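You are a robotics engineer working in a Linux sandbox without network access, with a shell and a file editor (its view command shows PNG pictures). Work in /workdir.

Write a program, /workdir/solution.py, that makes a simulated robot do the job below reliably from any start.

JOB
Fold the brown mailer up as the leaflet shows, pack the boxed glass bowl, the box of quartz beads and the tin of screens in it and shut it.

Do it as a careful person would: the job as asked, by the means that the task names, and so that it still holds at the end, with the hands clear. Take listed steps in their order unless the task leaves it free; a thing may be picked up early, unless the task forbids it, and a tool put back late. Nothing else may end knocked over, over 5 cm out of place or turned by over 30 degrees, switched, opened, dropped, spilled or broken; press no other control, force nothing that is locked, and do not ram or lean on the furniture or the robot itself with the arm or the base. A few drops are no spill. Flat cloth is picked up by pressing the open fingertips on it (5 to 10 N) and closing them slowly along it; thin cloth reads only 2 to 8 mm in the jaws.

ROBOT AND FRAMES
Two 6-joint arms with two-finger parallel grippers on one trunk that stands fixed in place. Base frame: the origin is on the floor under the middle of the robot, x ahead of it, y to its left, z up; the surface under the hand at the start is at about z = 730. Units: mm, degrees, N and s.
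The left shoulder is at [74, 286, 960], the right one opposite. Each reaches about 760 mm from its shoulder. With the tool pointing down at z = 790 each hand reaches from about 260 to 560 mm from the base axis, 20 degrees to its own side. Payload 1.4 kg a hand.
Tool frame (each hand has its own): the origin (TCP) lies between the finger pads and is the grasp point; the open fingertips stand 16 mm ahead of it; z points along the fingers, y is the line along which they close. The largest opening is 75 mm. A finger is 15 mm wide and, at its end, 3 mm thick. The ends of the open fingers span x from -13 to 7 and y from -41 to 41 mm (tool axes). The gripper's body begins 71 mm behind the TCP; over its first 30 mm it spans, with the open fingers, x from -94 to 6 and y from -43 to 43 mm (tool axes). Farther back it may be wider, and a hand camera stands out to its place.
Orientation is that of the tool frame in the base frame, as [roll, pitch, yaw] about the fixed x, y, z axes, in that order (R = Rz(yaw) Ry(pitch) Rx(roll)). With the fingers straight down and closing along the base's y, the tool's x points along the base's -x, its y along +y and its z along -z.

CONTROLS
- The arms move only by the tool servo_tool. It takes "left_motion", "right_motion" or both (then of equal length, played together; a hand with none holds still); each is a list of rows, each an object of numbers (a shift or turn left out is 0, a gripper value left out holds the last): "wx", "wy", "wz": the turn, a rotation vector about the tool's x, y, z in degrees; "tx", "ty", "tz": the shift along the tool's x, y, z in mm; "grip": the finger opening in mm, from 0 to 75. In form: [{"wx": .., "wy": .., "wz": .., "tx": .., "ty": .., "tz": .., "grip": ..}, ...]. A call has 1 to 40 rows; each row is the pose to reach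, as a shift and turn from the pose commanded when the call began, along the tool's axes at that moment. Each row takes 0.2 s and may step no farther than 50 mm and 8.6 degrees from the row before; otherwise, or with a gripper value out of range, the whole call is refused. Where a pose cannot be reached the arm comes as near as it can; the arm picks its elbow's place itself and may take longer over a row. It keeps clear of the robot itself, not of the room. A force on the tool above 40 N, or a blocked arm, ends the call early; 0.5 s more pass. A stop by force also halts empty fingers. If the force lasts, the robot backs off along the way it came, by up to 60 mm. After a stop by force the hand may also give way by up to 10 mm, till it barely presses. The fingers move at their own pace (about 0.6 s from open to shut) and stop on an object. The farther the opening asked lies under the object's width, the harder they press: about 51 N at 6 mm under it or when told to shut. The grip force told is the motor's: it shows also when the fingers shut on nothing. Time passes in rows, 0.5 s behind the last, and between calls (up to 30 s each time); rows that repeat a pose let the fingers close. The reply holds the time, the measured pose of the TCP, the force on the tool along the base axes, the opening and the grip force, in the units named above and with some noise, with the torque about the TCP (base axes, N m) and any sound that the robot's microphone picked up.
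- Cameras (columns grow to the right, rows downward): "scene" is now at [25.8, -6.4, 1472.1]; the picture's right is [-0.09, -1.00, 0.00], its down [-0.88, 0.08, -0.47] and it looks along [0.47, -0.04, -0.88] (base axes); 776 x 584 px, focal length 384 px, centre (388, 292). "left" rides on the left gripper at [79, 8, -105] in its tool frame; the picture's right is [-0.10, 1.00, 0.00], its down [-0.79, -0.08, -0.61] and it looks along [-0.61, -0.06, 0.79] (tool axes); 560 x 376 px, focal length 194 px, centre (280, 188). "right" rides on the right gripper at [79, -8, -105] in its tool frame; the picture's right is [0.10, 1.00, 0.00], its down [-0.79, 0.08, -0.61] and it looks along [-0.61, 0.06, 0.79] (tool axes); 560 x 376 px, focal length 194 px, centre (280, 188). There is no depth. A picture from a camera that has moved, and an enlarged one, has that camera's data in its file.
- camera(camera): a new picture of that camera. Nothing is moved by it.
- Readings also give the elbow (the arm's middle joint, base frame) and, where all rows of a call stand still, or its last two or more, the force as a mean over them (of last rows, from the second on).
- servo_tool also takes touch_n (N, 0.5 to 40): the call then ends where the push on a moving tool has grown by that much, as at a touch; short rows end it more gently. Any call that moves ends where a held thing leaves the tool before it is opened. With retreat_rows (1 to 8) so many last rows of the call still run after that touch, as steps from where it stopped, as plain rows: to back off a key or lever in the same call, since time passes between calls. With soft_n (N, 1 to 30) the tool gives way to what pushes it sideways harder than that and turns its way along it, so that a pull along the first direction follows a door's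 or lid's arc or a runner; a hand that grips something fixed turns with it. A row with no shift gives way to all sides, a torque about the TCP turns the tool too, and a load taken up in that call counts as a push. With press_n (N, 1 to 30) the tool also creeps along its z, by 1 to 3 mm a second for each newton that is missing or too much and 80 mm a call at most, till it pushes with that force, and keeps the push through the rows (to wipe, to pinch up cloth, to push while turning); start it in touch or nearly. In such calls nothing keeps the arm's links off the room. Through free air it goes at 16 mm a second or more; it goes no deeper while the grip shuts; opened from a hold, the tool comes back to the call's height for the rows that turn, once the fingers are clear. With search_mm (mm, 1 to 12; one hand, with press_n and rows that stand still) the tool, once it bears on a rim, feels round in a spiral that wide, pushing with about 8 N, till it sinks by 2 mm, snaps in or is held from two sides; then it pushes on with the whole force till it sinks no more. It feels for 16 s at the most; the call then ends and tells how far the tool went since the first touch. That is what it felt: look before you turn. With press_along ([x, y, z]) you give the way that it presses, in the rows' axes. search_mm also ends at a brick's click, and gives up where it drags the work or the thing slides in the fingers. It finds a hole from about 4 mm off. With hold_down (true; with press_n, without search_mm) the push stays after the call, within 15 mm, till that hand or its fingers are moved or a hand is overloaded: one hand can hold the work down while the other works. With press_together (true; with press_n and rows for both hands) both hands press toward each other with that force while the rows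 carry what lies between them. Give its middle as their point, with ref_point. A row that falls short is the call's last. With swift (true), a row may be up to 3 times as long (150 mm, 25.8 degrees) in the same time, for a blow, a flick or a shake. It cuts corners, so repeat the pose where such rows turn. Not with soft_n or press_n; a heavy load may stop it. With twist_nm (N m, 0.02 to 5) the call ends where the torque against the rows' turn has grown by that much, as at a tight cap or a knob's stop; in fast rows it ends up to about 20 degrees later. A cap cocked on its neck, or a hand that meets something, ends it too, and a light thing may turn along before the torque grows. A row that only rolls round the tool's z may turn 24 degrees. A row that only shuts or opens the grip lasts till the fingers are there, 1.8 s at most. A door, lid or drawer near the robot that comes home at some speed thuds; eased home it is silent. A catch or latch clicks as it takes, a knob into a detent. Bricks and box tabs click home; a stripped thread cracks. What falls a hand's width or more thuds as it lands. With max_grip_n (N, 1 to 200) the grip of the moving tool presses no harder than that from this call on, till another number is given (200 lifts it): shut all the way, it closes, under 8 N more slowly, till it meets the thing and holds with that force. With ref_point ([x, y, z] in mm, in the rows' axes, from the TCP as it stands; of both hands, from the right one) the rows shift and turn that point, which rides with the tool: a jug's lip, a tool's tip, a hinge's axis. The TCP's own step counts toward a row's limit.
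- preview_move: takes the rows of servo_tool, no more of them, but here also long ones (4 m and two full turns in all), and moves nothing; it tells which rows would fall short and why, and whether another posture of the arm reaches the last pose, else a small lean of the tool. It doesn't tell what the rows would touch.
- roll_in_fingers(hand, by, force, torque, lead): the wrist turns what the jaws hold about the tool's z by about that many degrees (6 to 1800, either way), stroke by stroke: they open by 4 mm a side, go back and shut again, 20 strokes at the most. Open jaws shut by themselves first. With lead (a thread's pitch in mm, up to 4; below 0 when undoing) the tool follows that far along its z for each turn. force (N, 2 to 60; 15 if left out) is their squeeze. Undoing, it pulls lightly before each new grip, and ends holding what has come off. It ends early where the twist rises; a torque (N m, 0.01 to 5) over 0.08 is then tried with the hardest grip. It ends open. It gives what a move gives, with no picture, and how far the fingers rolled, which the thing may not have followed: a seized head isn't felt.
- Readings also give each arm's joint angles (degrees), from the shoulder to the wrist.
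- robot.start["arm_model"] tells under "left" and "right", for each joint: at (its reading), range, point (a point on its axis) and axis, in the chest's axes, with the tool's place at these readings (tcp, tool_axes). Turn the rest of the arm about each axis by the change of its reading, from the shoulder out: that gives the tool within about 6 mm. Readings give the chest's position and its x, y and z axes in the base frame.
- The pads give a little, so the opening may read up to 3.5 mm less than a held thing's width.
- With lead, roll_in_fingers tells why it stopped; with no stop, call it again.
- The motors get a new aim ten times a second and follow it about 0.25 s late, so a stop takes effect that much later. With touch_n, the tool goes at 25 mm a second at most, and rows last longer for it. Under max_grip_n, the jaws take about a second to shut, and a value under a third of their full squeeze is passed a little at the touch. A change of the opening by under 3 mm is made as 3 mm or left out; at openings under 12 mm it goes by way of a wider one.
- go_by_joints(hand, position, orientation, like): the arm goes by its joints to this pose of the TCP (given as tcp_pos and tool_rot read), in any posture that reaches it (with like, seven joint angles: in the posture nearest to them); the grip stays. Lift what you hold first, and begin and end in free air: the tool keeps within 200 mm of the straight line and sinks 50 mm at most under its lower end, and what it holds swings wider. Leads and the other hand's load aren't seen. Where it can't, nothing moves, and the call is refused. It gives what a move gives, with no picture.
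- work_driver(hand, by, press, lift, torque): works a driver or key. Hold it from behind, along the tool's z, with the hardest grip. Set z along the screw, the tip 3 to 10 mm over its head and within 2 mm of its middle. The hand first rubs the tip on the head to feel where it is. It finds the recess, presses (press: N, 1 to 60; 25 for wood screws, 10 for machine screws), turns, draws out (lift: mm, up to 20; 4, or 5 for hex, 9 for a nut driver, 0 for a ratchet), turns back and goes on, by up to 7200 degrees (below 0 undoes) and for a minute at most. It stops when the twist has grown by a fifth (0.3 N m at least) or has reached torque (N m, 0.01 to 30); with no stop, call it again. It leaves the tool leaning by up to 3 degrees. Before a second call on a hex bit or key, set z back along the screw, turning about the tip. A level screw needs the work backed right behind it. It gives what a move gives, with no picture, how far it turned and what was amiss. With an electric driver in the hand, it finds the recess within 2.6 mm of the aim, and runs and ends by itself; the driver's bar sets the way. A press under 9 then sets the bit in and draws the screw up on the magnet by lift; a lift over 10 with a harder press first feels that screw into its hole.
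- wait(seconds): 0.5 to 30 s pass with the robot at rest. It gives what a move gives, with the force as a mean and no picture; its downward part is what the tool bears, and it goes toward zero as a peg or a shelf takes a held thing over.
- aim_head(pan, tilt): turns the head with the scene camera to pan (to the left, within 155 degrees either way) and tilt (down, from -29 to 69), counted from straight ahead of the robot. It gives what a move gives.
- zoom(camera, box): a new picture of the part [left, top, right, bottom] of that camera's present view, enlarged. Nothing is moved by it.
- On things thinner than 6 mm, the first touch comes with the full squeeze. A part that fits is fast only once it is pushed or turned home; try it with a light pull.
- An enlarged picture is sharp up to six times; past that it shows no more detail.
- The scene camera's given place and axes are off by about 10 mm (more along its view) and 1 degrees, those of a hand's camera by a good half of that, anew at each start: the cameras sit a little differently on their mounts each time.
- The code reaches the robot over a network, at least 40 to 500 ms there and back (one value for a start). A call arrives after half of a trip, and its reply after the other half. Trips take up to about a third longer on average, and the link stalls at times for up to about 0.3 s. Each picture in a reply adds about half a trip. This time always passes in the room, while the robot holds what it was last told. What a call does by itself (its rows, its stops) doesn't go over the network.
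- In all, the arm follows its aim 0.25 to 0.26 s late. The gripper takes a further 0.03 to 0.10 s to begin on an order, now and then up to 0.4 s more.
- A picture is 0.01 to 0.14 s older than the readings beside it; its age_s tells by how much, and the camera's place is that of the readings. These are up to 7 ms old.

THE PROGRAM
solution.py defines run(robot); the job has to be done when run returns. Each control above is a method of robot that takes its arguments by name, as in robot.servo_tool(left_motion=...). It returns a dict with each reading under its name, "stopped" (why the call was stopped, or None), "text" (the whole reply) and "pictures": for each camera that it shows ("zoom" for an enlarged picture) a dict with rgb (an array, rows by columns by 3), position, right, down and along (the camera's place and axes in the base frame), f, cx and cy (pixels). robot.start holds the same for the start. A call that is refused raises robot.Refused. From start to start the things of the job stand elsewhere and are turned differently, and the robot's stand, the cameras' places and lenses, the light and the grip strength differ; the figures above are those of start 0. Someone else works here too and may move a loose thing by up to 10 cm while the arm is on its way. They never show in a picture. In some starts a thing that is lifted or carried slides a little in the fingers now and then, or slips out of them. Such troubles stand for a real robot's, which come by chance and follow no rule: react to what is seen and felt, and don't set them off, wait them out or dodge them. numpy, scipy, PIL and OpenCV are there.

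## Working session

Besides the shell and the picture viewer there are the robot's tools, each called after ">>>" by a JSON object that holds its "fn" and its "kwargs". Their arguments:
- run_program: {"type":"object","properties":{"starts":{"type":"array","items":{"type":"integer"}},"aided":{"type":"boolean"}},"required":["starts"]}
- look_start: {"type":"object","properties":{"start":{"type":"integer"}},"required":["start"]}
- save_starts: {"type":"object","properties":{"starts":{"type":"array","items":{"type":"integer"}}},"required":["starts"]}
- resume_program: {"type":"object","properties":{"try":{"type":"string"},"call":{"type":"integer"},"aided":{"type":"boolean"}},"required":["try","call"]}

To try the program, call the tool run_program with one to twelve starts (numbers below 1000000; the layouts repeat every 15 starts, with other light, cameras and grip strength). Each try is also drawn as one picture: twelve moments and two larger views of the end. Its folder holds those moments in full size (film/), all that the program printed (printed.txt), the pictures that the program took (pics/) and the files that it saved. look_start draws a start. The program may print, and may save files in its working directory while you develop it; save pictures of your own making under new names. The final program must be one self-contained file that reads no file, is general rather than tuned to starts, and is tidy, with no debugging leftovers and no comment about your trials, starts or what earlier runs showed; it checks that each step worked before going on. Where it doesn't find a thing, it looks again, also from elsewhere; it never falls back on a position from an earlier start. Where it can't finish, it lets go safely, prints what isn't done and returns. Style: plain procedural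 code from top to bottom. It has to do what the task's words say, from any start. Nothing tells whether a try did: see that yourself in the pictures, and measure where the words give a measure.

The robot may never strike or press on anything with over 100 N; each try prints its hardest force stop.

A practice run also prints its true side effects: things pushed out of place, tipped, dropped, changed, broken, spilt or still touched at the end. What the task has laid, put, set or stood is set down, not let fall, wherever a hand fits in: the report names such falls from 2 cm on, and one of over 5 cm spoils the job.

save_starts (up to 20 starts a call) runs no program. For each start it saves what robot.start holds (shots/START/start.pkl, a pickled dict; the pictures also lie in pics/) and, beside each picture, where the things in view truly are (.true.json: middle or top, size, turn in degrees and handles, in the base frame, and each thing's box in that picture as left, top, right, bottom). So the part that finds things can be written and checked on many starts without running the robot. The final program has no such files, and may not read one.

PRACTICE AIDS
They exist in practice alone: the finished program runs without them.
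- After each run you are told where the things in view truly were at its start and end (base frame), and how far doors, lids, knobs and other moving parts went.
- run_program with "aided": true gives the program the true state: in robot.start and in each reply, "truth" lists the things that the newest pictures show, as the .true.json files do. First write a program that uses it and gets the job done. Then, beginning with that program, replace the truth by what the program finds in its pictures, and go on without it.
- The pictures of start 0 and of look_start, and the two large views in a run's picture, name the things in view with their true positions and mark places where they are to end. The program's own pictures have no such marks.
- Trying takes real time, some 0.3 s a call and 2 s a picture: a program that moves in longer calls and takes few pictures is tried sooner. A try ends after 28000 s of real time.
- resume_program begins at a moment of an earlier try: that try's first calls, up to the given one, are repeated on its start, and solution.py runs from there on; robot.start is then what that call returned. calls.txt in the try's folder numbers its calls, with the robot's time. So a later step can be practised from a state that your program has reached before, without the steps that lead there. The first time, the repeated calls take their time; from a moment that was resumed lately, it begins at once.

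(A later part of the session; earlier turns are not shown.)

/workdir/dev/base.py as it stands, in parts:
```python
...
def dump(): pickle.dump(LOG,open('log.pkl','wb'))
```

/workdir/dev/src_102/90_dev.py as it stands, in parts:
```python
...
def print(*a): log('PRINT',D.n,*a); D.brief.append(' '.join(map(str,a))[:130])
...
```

```bash
cd /workdir; cat src/90_dev.py; cat src/95_exp.py; cat src/mk.sh; cat src/80_run.py
```

```text
# ================================================================ DEV ONLY
import pickle, time, traceback, sys, builtins, copy
DEV_LINE=sys._getframe().f_lineno
np.set_printoptions(precision=1,suppress=True,linewidth=200)
cv2.setNumThreads(1)
D=SimpleNamespace(n=0,ang={},box=None,told={},toldb=None,log=open('log.txt','w'),t0=time.time(),things={},T0=np.eye(4),looks=0,views=[],skip=None,brief=[],help=True,aided=False,stop=None)
def log(*a): builtins.print(*a,file=D.log,flush=True)
def print(*a): log('PRINT',D.n,*a); D.brief.append(' '.join(map(str,a))[:130])
NAMES={'front wall':'front','back wall':'back','lid':'lid','tuck flap':'tuck'}
for _h in HANDS: NAMES.update({f'{_h} {k}':f'{_h} {v}' for k,v in (('front ear','front ear'),('back ear','back ear'),('outer wall','outer'),('wall top','top'),('inner wall','inner'),('lid wing','wing'))})
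def short(n): return n[0].upper()+''.join(w[0] for w in n.split()[1:]) if ' ' in n else n
def absorb(r):
    t={t['name']:t for t in r.get('truth',[])}; D.aided|=bool(t)
    D.ang.update({NAMES[k[13:]]:v['now'] for k,v in t.items() if 'now' in v and k[13:] in NAMES})
    if 'brown mailer' in t:
        m=t['brown mailer']; pts=[((0,0),m['centre'])]+[(p,t['brown mailer '+n]['pivot']) for n,p in (('front wall',(-61.5,0)),('back wall',(61.5,0)),('left outer wall',(0,98)),('right outer wall',(0,-98))) if 'brown mailer '+n in t]
        y=m['yaw']+90; R=rotation((0,0,y))[:2,:2]; c=np.mean([np.array(q[:2])-R@p for p,q in pts],0)
        if len(pts)>3:
            a=np.array([p for p,q in pts],float); b=np.array([q[:2] for p,q in pts],float); a-=a.mean(0); b-=b.mean(0); y2=np.degrees(np.arctan2((a[:,0]*b[:,1]-a[:,1]*b[:,0]).sum(),(a*b).sum())); y+=np.clip(wrap(y2-y),-.5,.5)*.6
        D.box=vec(*c,wrap(y)); D.tilt=m['tilt']
    for n in list(ITEMS)+['mailer leaflet']:
        if n in t:
            p=vec(*t[n]['centre'],t[n]['yaw'],t[n]['tilt']); o=D.things.get(n); D.things[n]=p
            if o is not None and np.linalg.norm((p-o)[:3])>3 and S.__dict__.get('carried')!=n and not(n in S.items and in_mailer(n)): log('THING MOVED',D.__dict__.get('seen '+n),D.n,n,o,p,site())
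            D.__dict__['seen '+n]=D.n
def world(p): return place_of(D.T0@on_table(*p))
def site(k=3): return '<'.join([f'{f.name}:{f.lineno}' for f in traceback.extract_stack()[::-1] if f.filename.endswith('solution.py') and f.lineno<DEV_LINE and f.name not in ('call','play','go','swing','travel','<lambda>','achieve','run')][:k])
_call=call
def call(name,**kw):
    try: r=_call(name,**kw)
    except Trouble as e: log('REFUSED',D.n,site(),str(e)[:200]); raise
    D.n+=1; absorb(r)
    ex=[l[:110] for l in r['text'].split('\n') if l and not l.startswith(('left_','right_','chest','head','clock','left joints','right joints','stops so','truth'))]
    if ex and name in('servo_tool','wait','go_by_joints'): log('   !',D.n,*ex)
    if r.get('stopped'): log('STOP',D.n,site(),r['stopped'][:70])
    return r
def state():
    ch={k:v for k,v in D.ang.items() if abs(v-D.told.get(k,0))>1.4}; D.told.update(ch); s=' '.join(f'{short(k)}={v:.0f}' for k,v in ch.items())
    if D.box is not None and (D.toldb is None or np.abs(D.box-D.toldb).max()>1.3): D.toldb=D.box; s+=f' box{world(D.box).round().astype(int)}'+(f't{D.tilt}' if D.tilt else '')
    return s
_go,_travel,_wait=go,travel,wait
def go(hand,*poses,**kw):
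    room=min(joint_room(ideal_joints(hand,p,S.box)) for p in poses)
    try: _go(hand,*poses,**kw)
    finally:
        p=poses[-1]; log(D.n,site(1),hand[0],put(p.frame,p.tip).round().astype(int),'e',miss_of(hand,p).round().astype(int),'F',(S.box[:3,:3].T@S.reply[hand+'_ft_force']).round().astype(int),f'w{jaws(hand):.1f}/{S.reply[hand+"_gripper_force"]:.0f}',state(),f'ROOM{room:.0f}' if room<2 else '')
def travel(hand,p):
    t=time.process_time(); _travel(hand,p); s=state(); t=time.process_time()-t
    if s or t>3: log(D.n,'travel',site(2),hand[0],s,f'{t:.0f}s')
def wait(seconds):
    _wait(seconds); s=state()
    if s: log(D.n,'wait',s)
def keep(name,obj): pickle.dump(obj,open(name+'.pkl','wb'))
_develop=develop
def develop(picture,camera):
    v=_develop(picture,camera); v.raw={k:picture[k] for k in ('rgb','position','right','down','along','f','cx','cy')}; D.views=D.views[-5:]+[v]; return v
def light(v): return dict(raw={**v.raw,'rgb':cv2.imencode('.jpg',v.raw['rgb'],[cv2.IMWRITE_JPEG_QUALITY,97,cv2.IMWRITE_JPEG_SAMPLING_FACTOR,cv2.IMWRITE_JPEG_SAMPLING_FACTOR_444])[1]},camera=v.camera,joints=getattr(v,'joints',None),mount=getattr(v,'mount',None))
def load(d):
    v=develop({**d['raw'],'rgb':cv2.imdecode(d['raw']['rgb'],1)},d['camera']); v.joints,v.mount=d['joints'],d['mount']; return v
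def snap():
    s={k:copy.deepcopy(v) for k,v in S.__dict__.items() if k not in('robot','reply','views','start_view','overview','leaflet')}
    s.update(leaflet=tuple(S.leaflet),reply={k:v for k,v in S.reply.items() if k.startswith(HANDS)}); return s
_survey,_fit_errors,_look,_find_item,_achieve,_keep_at,_get_ready,_run,_hand_view=survey,fit_errors,look,find_item,achieve,keep_at,get_ready,run,hand_view
def survey():
    _survey(); keep('overview',light(S.overview))
    if D.aided: D.T0=S.box@inverse(on_table(*D.box))
    log('SURVEY',place_of(S.box),D.box,'leaflet',put(S.leaflet.frame,(0,S.leaflet.width/2,0)),place_of(S.leaflet.frame)[2].round(),'table',S.table.min(0),S.table.max(0))
def fit_errors():
    B=S.box; t=time.process_time(); _fit_errors(); D.T0=S.box@inverse(B)@D.T0
    log('CALIB',D.n,[len(v) for v in S.views.values()],place_of(S.box),D.box,f'{time.process_time()-t:.0f}s')
def look(guesses=(),hands=()):
    before=snap(); t=time.process_time(); D.views=[]; bad=None
    try: _look(guesses,hands)
    except Trouble as e: bad=e
    t=time.process_time()-t; D.looks+=1; free=sorted(S.loose|{n for g in guesses for n in g})
    keep(f'look{D.looks:02d}',dict(S=before,views=[light(v) for v in D.views[:1+len(hands)]],guesses=guesses,box=world(D.box) if D.aided else None,ang=dict(D.ang),fit=(place_of(S.box),dict(S.angles)),where=site(),what=D.__dict__.get('what')))
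    if not D.aided:
        log('LOOK',D.looks,D.n,place_of(S.box),*[f'{short(k)}={S.angles[k]:.0f}' for k in free],f'{t:.0f}s',bad or '')
        if bad: raise bad
        return
    e=place_of(S.box)-world(D.box); ea={k:S.angles[k]-D.ang.get(k,0) for k in S.angles}
    wrong=bad or np.abs(e/(3.5,3.5,1.7)).max()>1 or any(abs(ea[k])>(4 if k in('front','back','lid') else 7) for k in free)
    log('LOOK',D.looks,D.n,'WRONG' if wrong else 'ok','e',e,*[f'{short(k)}={D.ang.get(k,0):.0f}{v:+.0f}' for k,v in ea.items() if k in free or abs(v)>4],f'{t:.0f}s',bad or '')
    if wrong and D.help: S.box=on_table(*world(D.box)); S.angles.update({k:D.ang.get(k,0) for k in free})
    elif bad: raise bad
def item_err(name,p):
    e=p-world(D.things[name][[0,1,3]]); e[2]=wrap(e[2],180)*(name!='tin of screens'); return e
def find_item(name):
    p=_find_item(name); e=item_err(name,p) if name in D.things else None; log('ITEM',D.n,name,p,e)
    if e is not None and np.abs(e).max()>3.5:
        keep(f'item{D.n}',dict(S=snap(),view=light(D.views[-1]),name=name,true=p-e))
        if D.help: p=S.items[name]=p-e
    return p
_item_in=item_in
def item_in(view,name,near=None):
    p=_item_in(view,name,near)
    if getattr(view,'joints',None) is not None:
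        log('HANDITEM',D.n,name,p,item_err(name,p) if p is not None and name in D.things else None); keep(f'hand{D.n}',dict(S=snap(),view=light(view),name=name,near=near,true=world(D.things[name][[0,1,3]]) if name in D.things else None))
    return p
_begin=begin
def begin(robot):
    if not D.skip: return _begin(robot)
    S.robot,S.reply=robot,robot.start; S.__dict__.update(angles={n:0 for n in PANELS},loose=set(),clicks=0)
def keep_at(*a):
    if not D.skip: _keep_at(*a)
def get_ready():
    if not D.skip: _get_ready()
_ear_push=ear_push
def ear_push(*a,**k): return None if D.skip else _ear_push(*a,**k)
def achieve(what,act,done,*a,**k):
    if D.skip:
        if what!=D.skip[1]: return
        c=pickle.load(open(f'/workdir/runs/{D.skip[0]}/at {what}.pkl','rb')); r=S.reply; S.__dict__.update(c['S']); S.reply=r; S.leaflet=Leaflet(*S.leaflet); D.__dict__.update(c['D']); D.skip=None
        S.overview=load(pickle.load(open(c['ov'],'rb')) if isinstance(c['ov'],str) else c['ov'])
    if what==D.stop: raise Unfinished('(dev stop) '+what)
    keep('at '+what,dict(S=snap(),D={k:D.__dict__[k] for k in('n','ang','box','things','T0','tilt') if k in D.__dict__},ov=light(S.overview)))
    D.what=what; n=[0]; log('STEP',D.n,what,f"clock {S.reply['clock']:.0f} real {time.time()-D.t0:.0f} cpu {time.process_time():.0f}",place_of(S.box))
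    def act2(): n[0]+=1; log('TRY',n[0],what); act()
    _achieve(what,act2,done,*a,**k)
    if n[0]>1: D.brief.append(f'{what} x{n[0]}')
def run(robot):
    try: _run(robot)
    except Exception: log(traceback.format_exc()); D.brief.append(traceback.format_exc()[-300:])
    log('END',D.n,f"clock {S.reply['clock']:.0f} real {time.time()-D.t0:.0f} cpu {time.process_time():.0f}",{short(k):round(v) for k,v in D.ang.items()})
    builtins.print(' | '.join(D.brief[-2:]))
D.help=False
D.skip=('099_start60','slide the blank within reach'); D.stop='raise the back wall'
def get_ready():
    achieve('slide the blank within reach', slide_blank, lambda last: prising_room(place_of(S.box)) > (-4 if last else 0), tries=6)
_play=play
def play(paths,step=30,**o):
    try: _play(paths,step,**o)
    finally:
        if sys._getframe(1).f_code.co_name=='slide_blank':
            log('SLIDE',D.n,'goal',sys._getframe(1).f_locals['goal'],*[(h,(arm_at(h,read_joints(h)).tool-S.aim[h])[:3,3],S.reply[h+'_ft_force']) for h in paths],state())
#!/bin/sh
# mk.sh dev -> with dev hooks; mk.sh -> final program
cd /workdir/src
if [ "$1" = dev ]; then cat [1-8]*.py 9*.py > ../solution.py; else cat [1-8]*.py | python3 -c "import sys; print(sys.stdin.read().rstrip())" > ../solution.py; fi
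python3 -m py_compile ../solution.py
# ---------------------------------------------------------------------------------------------- the job

class Unfinished(Exception):
    """A step could not be done."""


def begin(robot):
    S.robot, S.reply = robot, robot.start
    S.aim, S.aim_exact = {}, {}
    S.error = {hand: USUAL_ERROR for hand in HANDS}
    S.views = {hand: [] for hand in HANDS}
    S.start_view = {hand: hand_picture(hand, robot.start['pictures'][hand]) for hand in HANDS}
    S.angles = {name: 0 for name in PANELS if name != 'floor'}
    S.loose, S.items, S.carried, S.clicks = set(), {}, None, 0
    for hand in HANDS:
        take_reading_as_aim(hand)


def let_go():
    """Sets down what is carried, opens the jaws and draws both hands back."""
    for hand in HANDS:
        try:
            here = Pose(tool_now(hand), 0, TIP, None)
            if S.carried and hand == 'right' and jaws(hand) > 10:
                here = shifted(here, (0, 0, 8 - put(here.frame, TIP)[2]))
                go(hand, here, step=8)
            if put(here.frame, TIP)[2] < 290 and np.linalg.norm(here.frame[:2, 3]) < 320 or S.carried:
                here = here._replace(width=min(75, jaws(hand) + 24 * (jaws(hand) > .8)))
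                go(hand, here, here, here, shifted(drawn_back(here, 40), (0, 0, 15)), step=10, max_grip_n=200)
        except Trouble as trouble:
            print(f'While letting go: {trouble}')
    S.carried = None


def achieve(what, act, done, guesses=(), tries=3, hands=()):
    """Does a step and looks at the result, until `done` holds; after the last try `done` may be lenient."""
    for left in reversed(range(tries)):
        try:
            act()
            for hand in HANDS:
                check_empty(hand)
        except Trouble as trouble:
            print(f'While trying to {what}: {trouble}')
            let_go()
        try:
            stand_by()
            look(guesses, hands)
            if done(left == 0):
                return
        except Trouble as trouble:
            print(f'After trying to {what}: {trouble}')
    raise Unfinished(what)


def keep_at(wanted, poses=()):
    goal = working_place(wanted, poses)
    if not lies_at(goal, poses):
        achieve('move the mailer', lambda: move_mailer(goal), lambda last: last or lies_at(goal, poses), tries=2)


def get_ready():
    """Finds everything, learns the arms' errors, and makes room for the folding."""
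    survey()
    view = table_view()
    S.items = {name: place for name in ITEMS if (place := item_in(view, name)) is not None}
    calibrate(6)
    for name in sorted(ITEMS, key=lambda name: -find_item(name)[1]):
        if in_the_way(S.items[name]):
            achieve(f'set the {name} aside', lambda: set_aside(name, pick_up(name)),
                    lambda last: not in_the_way(find_item(name)) or last)
    look()
    if prising_room(place_of(S.box)) < 0:
        achieve('slide the blank within reach', slide_blank,
                lambda last: prising_room(place_of(S.box)) > (-4 if last else 0), tries=6)
    calibrate(5)


def fold_walls():
    S.loose.add('back')
    achieve('raise the back wall', raise_back_wall, lambda last: S.angles['back'] > 70,
            angles_between('back', 0, 90), tries=5)
    S.loose.add('front')
    achieve('crease the front wall', break_front_crease, lambda last: S.angles['front'] > 9,
            angles_between('front', 0, 40), tries=4)
    keep_at(FOLDING_PLACE)
    S.loose |= {'left front ear', 'right front ear'}
    achieve('raise the front wall', raise_front_wall, lambda last: S.angles['front'] > (72 if last else 81),
            angles_between('front', 0, 95))


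def fold_all_ears():
    for hand in ('right', 'left'):
        ears = [f'{hand} front ear', f'{hand} back ear']
        keep_at(FOLDING_PLACE, [ear_push(hand, 'back', a, 15) for a in (0, 30, 60) if hand == 'right'])
        S.loose |= set(ears)
        achieve(f'fold the {hand} ears in', lambda: fold_ears(hand),
                lambda last: min(map(S.angles.get, ears)) > (58 if last else 66),
                [guess for ear in ears for guess in angles_between(ear, -30, 110)], tries=4)


def fold_side_walls():
    for hand in HANDS:
        name = f'{hand} outer'
        keep_at(FOLDING_PLACE)
        S.loose.add(name)
        achieve(f'crease the {hand} side wall', lambda: break_side_crease(hand), lambda last: S.angles[name] > 9,
                angles_between(name, 0, 30))
    for hand, act in (('right', close_right_side), ('left', close_left_side)):
        keep_at(FOLDING_PLACE)
        S.clicks = 0  # each of the wall's two tabs clicks as it goes into its slot
        achieve(f'lock the {hand} side wall', act,
                lambda last: S.angles[f'{hand} outer'] > 82 and (S.clicks >= 2 or roll_of(hand) > 160),
                [side_angles(hand, outer, roll) for outer in (16, *range(40, 91, 10)) for roll in range(0, 181, 20)])
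        S.angles.update({**side_angles(hand, 89.5, 180), f'{hand} front ear': 89.5, f'{hand} back ear': 89.5})
        S.angles.update(front=89, back=89)
        S.loose = {name for name in S.loose if name.startswith(OTHER[hand])}
        look()


def pack_items():
    for name in 2 * list(ITEMS):
        if not packed(name):
            keep_at(PACKING_PLACE)
            achieve(f'pack the {name}', lambda: pack(name), lambda last: packed(name, last), tries=4)


def close_mailer():
    keep_at(PACKING_PLACE)
    for hand in HANDS:
        name = f'{hand} wing'
        S.loose.add(name)
        achieve(f'fold the {hand} wing', lambda: fold_wing(hand), lambda last: S.angles[name] > (78 if last else 86),
                angles_between(name, 0, 110))
    S.loose |= {'tuck', 'lid'}
    achieve('fold the tuck flap', fold_tuck, lambda last: S.angles['tuck'] > 38, angles_between('tuck', 0, 70))
    guesses = [{'lid': lid, 'tuck': tuck} for lid in range(0, 91, 6) for tuck in (50, 70, 90)]
    achieve('shut the lid', shut_lid, lambda last: S.angles['lid'] > 85, guesses, hands=HANDS)


def run(robot):
    begin(robot)
    try:
        get_ready()
        fold_walls()
        fold_all_ears()
        fold_side_walls()
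        pack_items()
        close_mailer()
        print('The mailer is folded, packed and shut.')
    except Unfinished as step:
        print(f'Not done: could not {step}, nor do what follows it.')
    except Trouble as trouble:
        print(f'Not done: {trouble}.')
        let_go()
```

```bash
cd /workdir; sed -n 1,82p src/70_steps.py; echo ......; sed -n 175,200p src/70_steps.py; echo ......; sed -n 300,480p src/70_steps.py
```

```text
# ---------------------------------------------------------------------------------------------- holds and grips

def fingertip(point, towards, tilt, camera):
    """Shut fingers with their lowest corner at a point."""
    R = lean(towards, tilt, camera)
    return pose(R, point, tip=vec(.5 - 5 * np.clip(R[2, 0] * 10, -1, 1), -2 * np.clip(R[2, 1] * 10, -1, 1), 16))


def pushing(p, *force):
    return p._replace(force=vec(*force))


def hold_down(hand, p, weight):
    travel(hand, shifted(p, (0, 0, 67)))
    go(hand, shifted(p, (0, 0, 9)), p)
    go(hand, pushing(p, 0, 0, -weight), step=5)


def lift_off(hand, p, height=67):
    go(hand, shifted(p, (0, 0, 2)), shifted(p, (0, 0, 7)), step=6)
    go(hand, shifted(p, (0, 0, height)))


def floor_hold(hand, y):
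    s = SIDE[hand]
    return fingertip((-10, s * y, CARD), s * 122, 24, s * 92)


def check_grip(hand, what):
    if jaws(hand) < .8:
        raise Trouble(f'the {hand} hand missed the {what}')


def lid_grip(back, width, hand_angle=None, tipped=np.eye(4)):
    """The left hand on the lid's left edge, with the back wall at an angle."""
    R = astride(fold({'back': hand_angle or back})['lid'], (0, 0), 40, -1, width).frame[:3, :3]
    return pose(tipped[:3, :3] @ R, put(tipped, on_panel('lid', {'back': back}, (205, 84), -CARD / 2)), width)


def take_lid(back):
    now = S.angles['back']
    back = max(back, now)
    travel('left', shifted(lid_grip(now, 50, back), (0, 70, 20)))
    go('left', lid_grip(now, 50, back))
    go('left', lid_grip(now, 30, back), lid_grip(back - 2, 20, back), *[lid_grip(back, 0)] * 3, step=8)
    check_grip('left', 'lid')
    return back


def leave_lid(back):
    go('left', *[lid_grip(back, width, max(back, 86)) for width in (0, 20, 45, 45)])
    go('left', shifted(lid_grip(back, 45, max(back, 86)), (0, 70, 20)))


def wall_grip(hand, width, rise=0):
    """The jaws over a side wall from above."""
    return pose(lean(180, 16, 180), (-28, SIDE[hand] * 94.7, 24 + rise), width)


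def tuck_grip(hand, tuck, width):
    s = SIDE[hand]
    return astride(fold({**S.angles, 'tuck': tuck})['tuck'], (279, s * 60), s * 55, -s, width)


def take_tuck(hand):
    p = tuck_grip(hand, S.angles['tuck'], 40)
    travel(hand, drawn_back(p, 62))
    go(hand, p)
    go(hand, *[p._replace(width=0)] * 3)
    check_grip(hand, 'tuck flap')


def leave_tuck(hand, tuck):
    p = tuck_grip(hand, tuck, 30)
    go(hand, p, p, p, drawn_back(p, 60))


# ---------------------------------------------------------------------------------------------- placing the mailer

FOLDING_PLACE, PACKING_PLACE = vec(405, 115, 0), vec(415, 10, 0)


......

def carry(goal, back, end_back):
    """Draws the mailer over the table by its lid."""
    boxes = places_between(place_of(S.box), goal, 8)
    play({'left': [command_for('left', pushing(lid_grip(angle, 0), 0, 0, -1.5), box)
                   for angle, box in zip(np.linspace(back, end_back, 8), boxes)]}, 12)
    S.box = boxes[-1]


def move_mailer(goal):
    back = take_lid(76)
    carry(goal, back, back)
    leave_lid(back)


def lies_at(goal, poses):
    now = place_of(S.box)
    offset = vec(min(now[0] - goal[0], max(0, now[0] - 447)), *(now - goal)[1:])
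    return np.linalg.norm(offset / (17, 24, 7)) < 1 and leaflet_room(now, poses) > 10


# ---------------------------------------------------------------------------------------------- walls and ears

WING_PUSH = vec(-.945, -.326, 0)  # square to the far edge of the lid's left wing
BLANK_HOLD = fingertip((-28, -70, CARD), -124, 52, -57)

......
    S.angles['front'] = 85
    stand_by('right')
    lift_off('left', hold)


def ear_push(hand, wall, a, gap=0, force=0):
    """The fingertips low on the outer face of an ear that stands at an angle."""
    s, name = SIDE[hand], f'{hand} {wall} ear'
    leans = {'front': ((95, 54, 120), (92, 50, 110), (88, 45, 100)),
             'back': ((100, 53, 127), (95, 52, 100), (105, 50, 85))}
    towards, tilt, camera = [np.interp(a, (0, 65, 130), values) for values in zip(*leans[wall])]
    angles = {**S.angles, name: a}
    normal = fold(angles)[name][:3, 2]
    point = on_panel(name, angles, (75 if wall == 'back' else -74, s * ramp(a, 0, 142, 130, 136)), 3)
    return pose(lean(s * towards, tilt, s * camera), point - gap * unit(normal * (1, 1, 0)), force=normal * force)


def fold_ears(hand):
    """Pushes those ears of one side in that still stand out, well past square because they spring back."""
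    s, hold, push = SIDE[hand], floor_hold(OTHER[hand], 20), functools.partial(ear_push, hand)
    hold_down(OTHER[hand], hold, 13)
    for wall in ('front', 'back'):
        start = S.angles[f'{hand} {wall} ear']
        if start < 66:
            travel(hand, shifted(push(wall, start, 15), (0, s * 60, 50)))
            go(hand, push(wall, start, 15))
            go(hand, *[push(wall, a, 0, 2) for a in np.linspace(start, 145, 14)], step=6)
            wait(5)
            go(hand, *[push(wall, a) for a in (125, 105, 85, 65)], push(wall, 55, 7))
            go(hand, shifted(push(wall, 55, 7), (0, s * 70, 50)))
            S.angles[f'{hand} {wall} ear'] = 80
    lift_off(OTHER[hand], hold)


# ---------------------------------------------------------------------------------------------- side walls

def break_side_crease(hand):
    """Holds one side wall flat and tips the mailer over it by its front wall."""
    s, other, front = SIDE[hand], OTHER[hand], S.angles['front']

    def grip(a, wall, width):
        tipped = turn_about(vec(0, s * 98, CARD / 2), (-s * a, 0, 0))
        point = on_panel('front', {'front': wall}, (-102, -s * 55), -CARD / 2)
        return pose(tipped[:3, :3] @ lean(-s * 90, 44, -s * 90), put(tipped, point), width)

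    hold, clear = fingertip((-10, s * 128, CARD), s * 92, 52, s * 160), shifted(grip(0, front, 36), (0, -s * 40, 50))
    hold_down(hand, hold, 11)
    travel(other, clear)
    go(other, grip(0, front, 36))
    go(other, grip(0, front + 3, 20), *[grip(0, 85, 0)] * 3)
    check_grip(other, 'front wall')
    go(other, *[pushing(grip(a, 85, 0), *rotation((-s * a, 0, 0)) @ (0, s, 1.5)) for a in range(3, 37, 3)], step=7)
    wait(5)
    go(other, *[grip(a, 85, 0) for a in (30, 22, 16)], step=9)
    lift_off(hand, hold, 22)
    go(hand, shifted(hold, (0, s * 60, 82)))
    go(other, grip(8, 85, 0), grip(0, 85, 0), grip(0, front + 3, 20), *[grip(0, front, 36)] * 2, step=9)
    go(other, clear)
    S.angles[f'{hand} outer'] = 16


def side_angles(hand, outer, roll):
    return {f'{hand} outer': outer, f'{hand} top': roll / 2, f'{hand} inner': roll / 2}


def roll_of(hand):
    return S.angles[f'{hand} top'] + S.angles[f'{hand} inner']


def roll_side_wall(hand):
    """Raises the outer wall with one finger and rolls the inner wall over the ears, opening the jaws around both."""
    s, start, rolled = SIDE[hand], S.angles[f'{hand} outer'], min(112, roll_of(hand))

    def push(outer, roll, along, width=0, off=3, force=0, R=None):
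        angles, total = side_angles(hand, outer, roll), outer + roll
        if R is None:
            R = lean(s * ramp(total, 20, 90, 90, 125, 150, 155, 200, 180),
                     ramp(total, 15, 45, 90, 27, 150, 19, 200, 16), s * ramp(total, 0, 150, 90, 180))
        point = on_panel(f'{hand} inner', angles, (ramp(total, 30, -10, 80, -28), s * (168.3 + along)), off)
        return pose(R, point, width, fold(angles)[f'{hand} inner'][:3, 2] * force,
                    vec(0, np.sign(-s * R[1, 1]) * width / 2, 16))

    def clasp(outer, roll, wider=0, off=0):
        R = rotation((s * (outer - ramp(roll, 112, 95, 140, 90)), 0, 0)) @ lean(180, 16, 180)
        return push(outer, roll, 40, 10 + 40 * sind(max(roll, 112)) + wider, off, 0, R)

    if rolled < 50:
        travel(hand, push(start + 20, rolled, 100))
        go(hand, push(start, rolled, 82, 0, 12), push(start, rolled, 50, 0, 12), step=12)
        go(hand, *[push(a, rolled, ramp(a, 20, 50, 60, 25), 0, 3, 1.5) for a in np.linspace(start, 86, 11)],
           push(86, rolled + 8, 45, 10, 4, 1.5), step=6)
        go(hand, *[push(91, roll, 45, ramp(roll, 10, 10, 55, 70), ramp(roll, 0, 4, 90, 1), 3)
                   for roll in np.arange(rolled + 10, 121, 10)],
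           *[push(90, roll, 45, ramp(roll, 120, 70, 140, 45, 155, 32), 0) for roll in (130, 140, 148, 155)], step=5)
    else:  # the creases are soft from an earlier roll, so the other finger has to raise the outer wall
        midway = min(90, start + .4 * (112 - rolled))
        travel(hand, shifted(clasp(start, rolled, 25, 35), (-10, s * 15, 15)))
        go(hand, clasp(start, rolled, 25, 20), step=12)
        go(hand, *[clasp(*stop, 25) for stop in np.linspace((start, rolled), (midway, 112), 6)],
           *[clasp(midway, 112, wider) for wider in (19, 13, 7, 3, 0)],
           *[clasp(a, 112) for a in np.linspace(midway, 90, 8)],
           *[clasp(90, roll, ramp(roll, 120, 0, 155, 5)) for roll in (120, 130, 140, 148, 155)], step=5)
    check_empty(hand)


def seat_side_wall(hand):
    """Squeezes the double wall flat and drags its inner wall down in a light grip, until both tabs have clicked."""
    for grip in (6, 6, 8, 12, 16, 18, 18, 18):
        go(hand, *[wall_grip(hand, 26, 6)] * 2, *[wall_grip(hand, 0, 8)] * 6, step=5, max_grip_n=200)
        if jaws(hand) < 10.5:
            go(hand, *[wall_grip(hand, 0, 8)] * 5, max_grip_n=grip)
        if jaws(hand) < 10.5 and squeeze(hand) < grip + 10:
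            go(hand, *[wall_grip(hand, 0, rise) for rise in (*range(6, -11, -2), -10)])
            go(hand, *[wall_grip(hand, 26, -2)] * 3, max_grip_n=200)
        if S.clicks >= 2:
            break
    go(hand, *[wall_grip(hand, 30, 2)] * 3, max_grip_n=200)
    go(hand, shifted(wall_grip(hand, 30), (-15, 0, 70)))
    S.angles.update(side_angles(hand, 89.5, 180))


def press_side_wall(hand):
    p = pose(lean(180, 15, SIDE[hand] * 100), (-15, SIDE[hand] * 93, 66))
    travel(hand, shifted(p, (-10, 0, 25)))
    go(hand, shifted(p, (0, 0, 6)), step=12)
    go(hand, pushing(p, 0, 0, -8), pushing(p, 0, 0, -20), pushing(p, 0, 0, -20), step=3)
    go(hand, p, shifted(p, (-20, 0, 34)), step=15)


def close_right_side():
    """The left hand keeps the back wall upright and the mailer down meanwhile."""
    hold = floor_hold('right', 10)
    hold_down('right', hold, 13)
    take_lid(88)
    go('left', pushing(lid_grip(93, 0), 0, 0, -6), step=6)
    S.angles['back'] = 90
    lift_off('right', hold, 17)
    go('right', shifted(hold, (-25, -60, 127)))
    roll_side_wall('right')
    seat_side_wall('right')
    press_side_wall('right')
    leave_lid(90)


def close_left_side():
    """The right hand holds the mailer by its finished side meanwhile."""
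    above = shifted(wall_grip('right', 30), (-15, 0, 70))
    travel('right', above)
    go('right', wall_grip('right', 30, 4))
    go('right', *[wall_grip('right', 0, 4)] * 3)
    go('right', pushing(wall_grip('right', 0, 4), 0, 0, -8), step=5)
    roll_side_wall('left')
    seat_side_wall('left')
    go('right', *[wall_grip('right', 30, 4)] * 4, above)
    stand_by('right')
    press_side_wall('left')


# ---------------------------------------------------------------------------------------------- packing

Grip = namedtuple('Grip', 'turn tilt size')  # turn: of the hand's lean from the item's length; size: between the jaws


def item_pose(place, grip, height, width):
    """The right hand over an item's place, `height` above where it takes it from the table."""
    x, y, yaw = place_of(inverse(S.box) @ on_table(*place))
    return pose(lean(yaw + grip.turn, grip.tilt, yaw + grip.turn), (x, y, 13 + height), width, tip=vec(0, 0, 8))


def opening_for(grip):
    return min(75, grip.size + 26)


def room_at_item(place, grip, tree):
    p = item_pose(place, grip, 0, opening_for(grip))
    joints = [ideal_joints('right', shifted(p, (0, 0, rise)), S.box) for rise in (0, 60)]
    room = spare_room('right', joints[0], p.width, tree, present_balls('left')) + (12, 40, 12, 0, 0, 0)
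    return min(*room, *[joint_room(q) - 4 for q in joints], (p.width - grip.size) / 2)


def best_grip(name):
```

```bash
cd /workdir; cat src/20_mailer.py | sed -n 1,60p; sed -n 1,33p src/10_base.py; sed -n 84,158p src/60_look.py; sed -n 1,138p src/40_motion.py
```

```text
# ---------------------------------------------------------------------------------------------- the mailer

CARD = 3.0
Panel = namedtuple('Panel', 'parent hinge outward outline')
Item = namedtuple('Item', 'length width height label berth')
ITEMS = {'tin of screens': Item(44, 44, 17, (32, 31), 0),
         'boxed glass bowl': Item(62, 38, 24, (54, 28), -48),
         'box of quartz beads': Item(50, 36, 18, (44, 27), 48)}


def make_panels():
    """The flat blank. Each panel hangs on its parent by a crease; its angle is 0 when flat and 90 when folded."""
    def whole(half):
        return half + [(x, -y) for x, y in half[::-1]]

    panels = {
        'floor': Panel(None, None, None, whole([(-61.5, 98), (61.5, 98)])),
        'front': Panel('floor', (-61.5, 0), (-1, 0),
                       whole([(-113.5, 0), (-116.6, 7.4), (-124.3, 10.9), (-124.3, 95), (-61.5, 95)])),
        'back': Panel('floor', (61.5, 0), (1, 0), whole([(61.5, 95), (124.5, 95)])),
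        'lid': Panel('back', (124.5, 0), (1, 0), whole([(124.5, 87.4), (244, 87.4)])),
        'tuck': Panel('lid', (244, 0), (1, 0),
                      whole([(244, 82.5), (280.2, 82), (289, 80.6), (295.1, 76.2), (300, 69), (301.9, 60.4)]))}
    ear = [(122, 95), (120.3, 127), (106.5, 152), (68.5, 152), (64.8, 148.2), (64.8, 95)]
    wing = [(127, 87.4), (130.4, 100.6), (139.7, 113.5), (157.1, 128.5), (178.2, 140.8), (218.3, 140.8), (236.7, 87.4)]
    for side, s in SIDE.items():
        for name, parent, outline in (
                ('front ear', 'front', [(-x, y) for x, y in ear]),
                ('back ear', 'back', ear),
                ('outer', 'floor', [(-62.7, 98), (-62.7, 161.5), (62.7, 161.5), (62.7, 98)]),
                ('top', side + ' outer', [(-58.8, 161.5), (-58.5, 168.3), (58.5, 168.3), (58.8, 161.5)]),
                ('inner', side + ' top', [(-58.5, 168.3), (-55.6, 228.5), (55.6, 228.5), (58.5, 168.3)]),
                ('wing', 'lid', wing)):
            panels[f'{side} {name}'] = Panel(parent, (0, s * outline[0][1]), (0, s), [(x, s * y) for x, y in outline])
    return panels


PANELS = make_panels()
SLOTS = [[(a * 19.7, b * 89.4), (a * 19.7, b * 94), (a * 44.8, b * 94), (a * 44.8, b * 89.4)]
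         for a in (1, -1) for b in (1, -1)]


def fold(angles):
    """For each panel, the motion that takes it from the flat blank to its place at these crease angles."""
    frames = {'floor': np.eye(4)}
    for name, (parent, hinge, outward, _) in PANELS.items():
        if parent:
            turn = vec(outward[1], -outward[0], 0) * angles.get(name, 0)
            frames[name] = frames[parent] @ turn_about(vec(*hinge, CARD / 2), turn)
    return frames


def on_panel(name, angles, point, off=0):
    """Where a point of the flat blank gets to, `off` away from the panel's outer face."""
    return put(fold(angles)[name], (*point, -off))


def border(polygon, step):
    """Points along a polygon and the outward normals there."""
    points, normals = [], []
"""Folds the brown mailer, packs the three things in it and shuts it.

Units are mm, degrees, N and s. Hand poses are given in the box frame: its origin lies on the table under
the middle of the mailer's floor, X points to the lid, Y to the left and Z up.
"""
import functools
import itertools
from collections import namedtuple
from types import SimpleNamespace

import cv2
import numpy as np
from scipy.ndimage import map_coordinates
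from scipy.optimize import least_squares
from scipy.sparse.csgraph import dijkstra
from scipy.spatial import cKDTree
from scipy.spatial.distance import cdist
from scipy.spatial.transform import Rotation

HANDS = ('left', 'right')
SIDE = {'left': 1, 'right': -1}
OTHER = {'left': 'right', 'right': 'left'}
TABLE = 730.0

S = SimpleNamespace()  # what the robot knows at the moment; filled by begin()


class Trouble(Exception):
    """A step went otherwise than planned."""


# ---------------------------------------------------------------------------------------------- geometry

def likeness(views, state):
    box = on_table(state['x'], state['y'], state['yaw'])
    frames = {name: box @ T for name, T in fold(state).items()}
    total = 0
    for view in views:
        mask = silhouette(view, frames)
        total += cv2.mean(view.evidence, mask)[0] * cv2.countNonZero(mask) * view.scale ** 2
        total += 8 * edge_support(view, frames)
    return total


def fit_mailer(views, free, guesses):
    """Moves the model until it is most like the views. `guesses` are sets of angles to try besides the known ones."""
    state = {**S.angles, **dict(zip(('x', 'y', 'yaw'), place_of(S.box)))}
    scales = {'x': 1, 'y': 1, 'yaw': .35, **{name: DEGREES_PER_MM.get(name, 1) for name in free}}
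    guessed = {name for guess in guesses for name in guess}

    def merit(trial):
        changes = {name: abs(trial[name] - S.angles[name]) for name in free}
        return likeness(views, trial) - sum(.7 * change if name in guessed else 2 * change + .3 * change ** 2
                                            for name, change in changes.items())

    def best_of(state, options):
        return max([state] + [{**state, **option} for option in options], key=merit)

    def climb(state, names, steps):
        best = merit(state)
        for step in steps:
            for _ in range(6):
                before = best
                for name, sign in itertools.product(names, (1, -1)):
                    trial = {**state, name: state[name] + sign * step * scales[name]}
                    value = merit(trial)
                    if value > best:
                        state, best = trial, value
                if best == before:
                    break
        return state

    state = climb(best_of(state, guesses), ['x', 'y', 'yaw'] + ['back'] * ('back' in free), (18, 6, 2))
    for names in {tuple(guess) for guess in guesses}:
        state = best_of(state, [guess for guess in guesses if tuple(guess) == names])
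    for name in free:
        state = best_of(state, [{name: state[name] + change * scales[name]} for change in range(-14, 15, 2)])
    return climb(state, list(scales), (2, 1, .5))


def misfit(view):
    """The share of the model's outline that holds mat in the view."""
    mask = silhouette(view, {name: S.box @ T for name, T in fold(S.angles).items()})
    rim = (cv2.erode(mask, np.ones((5, 5), 'u1')) > cv2.erode(mask, np.ones((25, 25), 'u1'))) & view.open
    return 1 - view.card[rim].mean() if rim.sum() > 1000 else 1


def angles_between(name, low, high):
    return [{name: angle} for angle in np.arange(low, high + .1, 2.5)]


def look(guesses=(), hands=()):
    """Finds where the mailer lies and how far its loose panels stand, from a new picture."""
    free = sorted(S.loose | {name for guess in guesses for name in guess})
    for margin in (35, 130, 260):
        before = S.box
        dots = np.vstack([mailer_dots(S.box, {**S.angles, **guess})[::15] for guess in [{}, *guesses[::8]]])
        views = [close_view(np.r_[dots + (margin, margin, 0), dots - (margin, margin, 0)])]
        views = [weigh(view) for view in views + [hand_view(hand) for hand in hands]]
        state = fit_mailer(views, free, guesses)
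        S.box = on_table(state['x'], state['y'], state['yaw'])
        S.angles.update({name: state[name] for name in free})
        if misfit(views[0]) < .2 and np.linalg.norm((S.box - before)[:, 3]) < margin:
            return
    raise Trouble('the mailer does not look as it should')


# ---------------------------------------------------------------------------------------------- the three things
# ---------------------------------------------------------------------------------------------- moving

Pose = namedtuple('Pose', 'frame width tip force')  # `tip` is the point of the tool that pushes with `force`
LEVERS = vec(8, 8, 6, 4, 3.5, 2)  # about how many mm a degree of each joint moves the hand


def call(name, **arguments):
    try:
        reply = getattr(S.robot, name)(**arguments)
    except S.robot.Refused as refusal:
        raise Trouble(f'{name} was refused: {refusal}')
    if 'left_tcp_pos' in reply:
        S.reply = reply
    S.clicks += reply['text'].count('click')
    return reply


def wait(seconds):
    call('wait', seconds=seconds)


def take_reading_as_aim(hand):
    S.aim[hand] = arm_at(hand, read_joints(hand)).tool
    S.aim_exact[hand] = False


def renew_aim(hand):
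    """Rows count from the pose last commanded; after a stop only an absolute move makes that known again."""
    T = S.aim[hand]
    call('go_by_joints', hand=hand, position=T[:3, 3].tolist(),
         orientation=Rotation.from_matrix(T[:3, :3]).as_euler('xyz', degrees=True).tolist())
    S.aim_exact[hand] = True


def between(a, b, share):
    turn = rotation_vector(a[:3, :3].T @ b[:3, :3])
    return rigid(a[:3, :3] @ rotation(turn * share), a[:3, 3] + (b[:3, 3] - a[:3, 3]) * share)


def row_for(hand, T, width):
    change = inverse(S.aim[hand]) @ T
    values = [*change[:3, 3], *rotation_vector(change[:3, :3]), width]
    return dict(zip(('tx', 'ty', 'tz', 'wx', 'wy', 'wz', 'grip'), map(float, values)))


def play(paths, step=30, **options):
    """Takes one or both tools through their (commanded frame, opening) pairs, in rows of at most `step` mm."""
    rows, last = [], dict(S.aim)
    for stops in zip(*paths.values()):
        changes = [inverse(last[hand]) @ T for hand, (T, _) in zip(paths, stops)]
        count = int(max(max(np.linalg.norm(change[:3, 3]) / step, np.linalg.norm(rotation_vector(change[:3, :3])) / 8.2)
                        for change in changes)) + 1
        rows += [{hand: (between(last[hand], T, (i + 1) / count), width) for hand, (T, width) in zip(paths, stops)}
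                 for i in range(count)]
        last.update({hand: T for hand, (T, _) in zip(paths, stops)})
    for first in range(0, len(rows), 40):
        batch = rows[first:first + 40]
        motions = {hand + '_motion': [row_for(hand, *row[hand]) for row in batch] for hand in paths}
        reply = call('servo_tool', **motions, **options)
        S.aim.update({hand: batch[-1][hand][0] for hand in paths})
        S.aim_exact.update({hand: False for hand in paths if 'press_n' in options})
        if reply['stopped'] and 'held thing' not in reply['stopped']:
            for hand in HANDS:
                take_reading_as_aim(hand)
            raise Trouble(f'the arm was stopped: {reply["stopped"]}')
        if reply['stopped'] or any('hand out of reach' in key for key in reply):
            for hand in paths:
                take_reading_as_aim(hand)
            return


def lean(towards, tilt, camera):
    """Tool axes of a hand that leans by `tilt` towards a heading, with its camera at another heading."""
    R = rotation(heading(towards + 90) * tilt)
    return axes_from(-R[:, 2], R @ heading(camera))


def pose(R, point, width=0, force=None, tip=TIP):
    return Pose(rigid(R, vec(*point) - R @ tip), width, tip, force)


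def shifted(p, shift, width=None):
    return Pose(rigid(shift=shift) @ p.frame, p.width if width is None else width, p.tip, None)


def drawn_back(p, distance):
    return shifted(p, -distance * p.frame[:3, 2])


def astride(panel, point, towards, flip, width, force=None, off=0):
    """The jaws on both faces of a panel, their tips at a point of it, the hand in its plane towards a heading."""
    R = panel[:3, :3] @ axes_from(-heading(towards), flip * heading(towards + 90))
    return pose(R, put(panel, (*point, CARD / 2 + off)), width, force)


def ideal_joints(hand, p, box):
    """The joint readings at which the hand truly has this pose and pushes with its force."""
    error = S.error[hand]
    true = joints_of(hand, inverse(nudge(error[6:12], ARM_BASE[hand])) @ box @ p.frame)
    q = true - error[:6] - sag(arm_at(hand, true - error[:6] - sag(arm_at(hand, true))))
    if p.force is not None:
        arm = arm_at(hand, q)
        q = q + GIVE * torques(arm, put(arm.tool, p.tip), box[:3, :3] @ p.force)
    return q


def joints_for(hand, p, box=None):
    """Like ideal_joints, but within the joints' limits: the tip keeps its place, the hand leans otherwise."""
    q = ideal_joints(hand, p, S.box if box is None else box)
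    if joint_room(q) > 2:
        return q
    goal = arm_at(hand, q).tool if q[2] > FOREARM_BEND + 5 else (S.box if box is None else box) @ p.frame

    def miss(joints):
        T = arm_at(hand, joints).tool
        return np.r_[put(T, p.tip) - put(goal, p.tip), .3 * rotation_vector(T[:3, :3] @ goal[:3, :3].T)]

    low, high = JOINT_LOW + 2, JOINT_HIGH - 2
    return least_squares(miss, np.clip(q, low + .1, high - .1), bounds=(low, high), max_nfev=20).x


def command_for(hand, p, box=None):
    return arm_at(hand, joints_for(hand, p, box)).tool, p.width


def go(hand, *poses, step=30, **options):
    """Straight through these poses."""
    play({hand: [command_for(hand, p) for p in poses]}, step, **options)


def tool_now(hand):
    return inverse(S.box) @ true_arm(hand, read_joints(hand)).tool


def miss_of(hand, p):
    """How far the tip lies from where the pose would have it, in the box frame."""
    return put(tool_now(hand), p.tip) - put(p.frame, p.tip)
```

```bash
cd /workdir; sed -n 240,345p runs/103_start100/calls.txt | cut -c1-200; ls runs/103_start100 runs/103_start100/film; cat runs/103_start100/printed.txt; cat dev/x/head.py
```

```text
240 623.0 s servo_tool
241 624.0 s servo_tool
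242 625.4 s servo_tool
243 628.0 s servo_tool
244 629.4 s servo_tool
245 632.7 s servo_tool
246 635.6 s servo_tool
247 635.9 s zoom
248 640.8 s servo_tool
249 642.2 s servo_tool
250 644.2 s servo_tool
251 646.7 s servo_tool
252 648.1 s servo_tool
253 649.7 s servo_tool
254 654.2 s servo_tool
255 660.0 s wait
256 662.1 s servo_tool
257 664.3 s servo_tool
258 665.3 s servo_tool
259 666.7 s servo_tool
260 669.3 s servo_tool
261 670.7 s servo_tool
262 673.2 s servo_tool
263 674.2 s go_by_joints
264 677.7 s servo_tool
265 678.0 s zoom
266 683.2 s servo_tool
267 684.6 s servo_tool
268 686.6 s servo_tool
269 689.4 s servo_tool
270 690.8 s servo_tool
271 692.4 s servo_tool
272 698.2 s servo_tool
273 704.0 s wait
274 706.4 s servo_tool
275 708.5 s servo_tool
276 709.5 s servo_tool
277 710.9 s servo_tool
278 713.5 s servo_tool
279 714.9 s servo_tool
280 717.5 s servo_tool
281 721.0 s servo_tool
282 721.3 s zoom
283 728.5 s servo_tool
284 729.9 s servo_tool
285 732.3 s servo_tool
286 734.7 s servo_tool
287 736.9 s servo_tool
288 738.3 s servo_tool
289 743.7 s servo_tool
290 745.3 s servo_tool
291 745.6 s zoom
292 750.5 s servo_tool
293 752.0 s servo_tool
294 754.1 s servo_tool
295 759.5 s servo_tool
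296 760.9 s servo_tool
297 763.5 s servo_tool
298 765.3 s servo_tool
299 767.5 s servo_tool
300 768.5 s servo_tool
301 770.3 s servo_tool
302 774.6 s servo_tool
303 777.2 s servo_tool
304 785.4 s servo_tool
305 792.7 s servo_tool
306 795.3 s servo_tool
307 797.1 s servo_tool
308 799.9 s servo_tool
309 801.3 s servo_tool
310 803.9 s servo_tool
311 805.7 s servo_tool
312 808.5 s servo_tool
313 809.9 s servo_tool
314 812.5 s servo_tool
315 814.3 s servo_tool
316 817.1 s servo_tool
317 818.5 s servo_tool
318 821.1 s servo_tool
319 822.9 s servo_tool
320 825.7 s servo_tool
321 827.1 s servo_tool
322 829.7 s servo_tool
323 831.5 s servo_tool
324 834.4 s servo_tool
325 835.8 s servo_tool
326 838.4 s servo_tool
327 840.2 s servo_tool
328 843.0 s servo_tool
329 844.4 s servo_tool
330 847.0 s servo_tool
331 848.8 s servo_tool
332 851.6 s servo_tool
333 853.0 s servo_tool
334 855.6 s servo_tool
335 857.4 s servo_tool
336 860.2 s servo_tool
337 861.6 s servo_tool
338 863.0 s servo_tool
339 864.4 s servo_tool
340 868.0 s servo_tool
341 869.2 s servo_tool
342 872.8 s servo_tool
343 874.8 s servo_tool
344 876.8 s servo_tool
345 878.2 s servo_tool
runs/103_start100:
calls.txt
film
film.png
pics
printed.txt
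solution.py

runs/103_start100/film:
00_0s.png
01_30s.png
02_84s.png
03_121s.png
04_173s.png
05_273s.png
06_393s.png
07_613s.png
08_721s.png
09_843s.png
10_1045s.png
11_1167s.png
Not done: could not lock the right side wall, nor do what follows it.
import numpy as np
from scipy.spatial.transform import Rotation as Ro
np.set_printoptions(precision=1,suppress=True)
G={}
def show(tag,r,h='right'):
    t={t['name'][13:]:t.get('now') for t in r.get('truth',[])}
    if 'p0' not in G: G['p0']=np.array(r[h+'_tcp_pos'])
    G['r']=r
    heard=[l for l in r.get('text','').split('\n') if 'heard' in l]
    print(tag,[t.get(k) for k in (h+' outer wall',h+' wall top',h+' inner wall','front wall','back wall')],'d',np.array(r[h+'_tcp_pos'])-G['p0'],'F',np.array(r[h+'_ft_force']),'w',r[h+'_width'],r[h+'_gripper_force'],*heard,r.get('stopped') or '')
def mv(robot,tag,steps,h='right',**k):
    R=Ro.from_euler('xyz',G['r'][h+'_tool_rot'],degrees=True).as_matrix(); rows=[]
    for s in steps:
        d=R.T@np.array(s[:3],float); row=dict(tx=d[0],ty=d[1],tz=d[2],grip=s[3])
        if len(s)>4:
            w=R.T@np.array(s[4],float); row.update(wx=w[0],wy=w[1],wz=w[2])
        rows.append({a:float(b) for a,b in row.items()})
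    show(tag,robot.servo_tool(**{h+'_motion':rows},**k),h)
```

```bash
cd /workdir
cat > solution.py <<'EOF'
import numpy as np, pickle
np.set_printoptions(precision=1,suppress=True,linewidth=200)
def tell(r):
    for t in r.get('truth',[]):
        if 'mailer' in t['name']: print({k:v for k,v in t.items() if k in('name','now','centre','yaw','tilt','pivot')})
def run(robot):
    r=robot.start
    print({k:v for k,v in r.items() if k.startswith(('left_','right_'))})
    tell(r)
    a=robot.camera(camera='scene'); tell(a)
    b=robot.camera(camera='right')
    c=robot.camera(camera='left')
    p=a['pictures']['scene']; d=np.array(r['right_tcp_pos'])-p['position']
    u=p['cx']+p['f']*(d@p['right'])/(d@p['along']); v=p['cy']+p['f']*(d@p['down'])/(d@p['along'])
    z=robot.zoom(camera='scene',box=[int(u-130),int(v-80),int(u+50),int(v+55)])
    z2=robot.zoom(camera='right',box=[180,130,400,300])
    pickle.dump([dict(x) for x in (r,a,b,c,z,z2)],open('probe.pkl','wb'))
EOF
```

```text
(no output)
```

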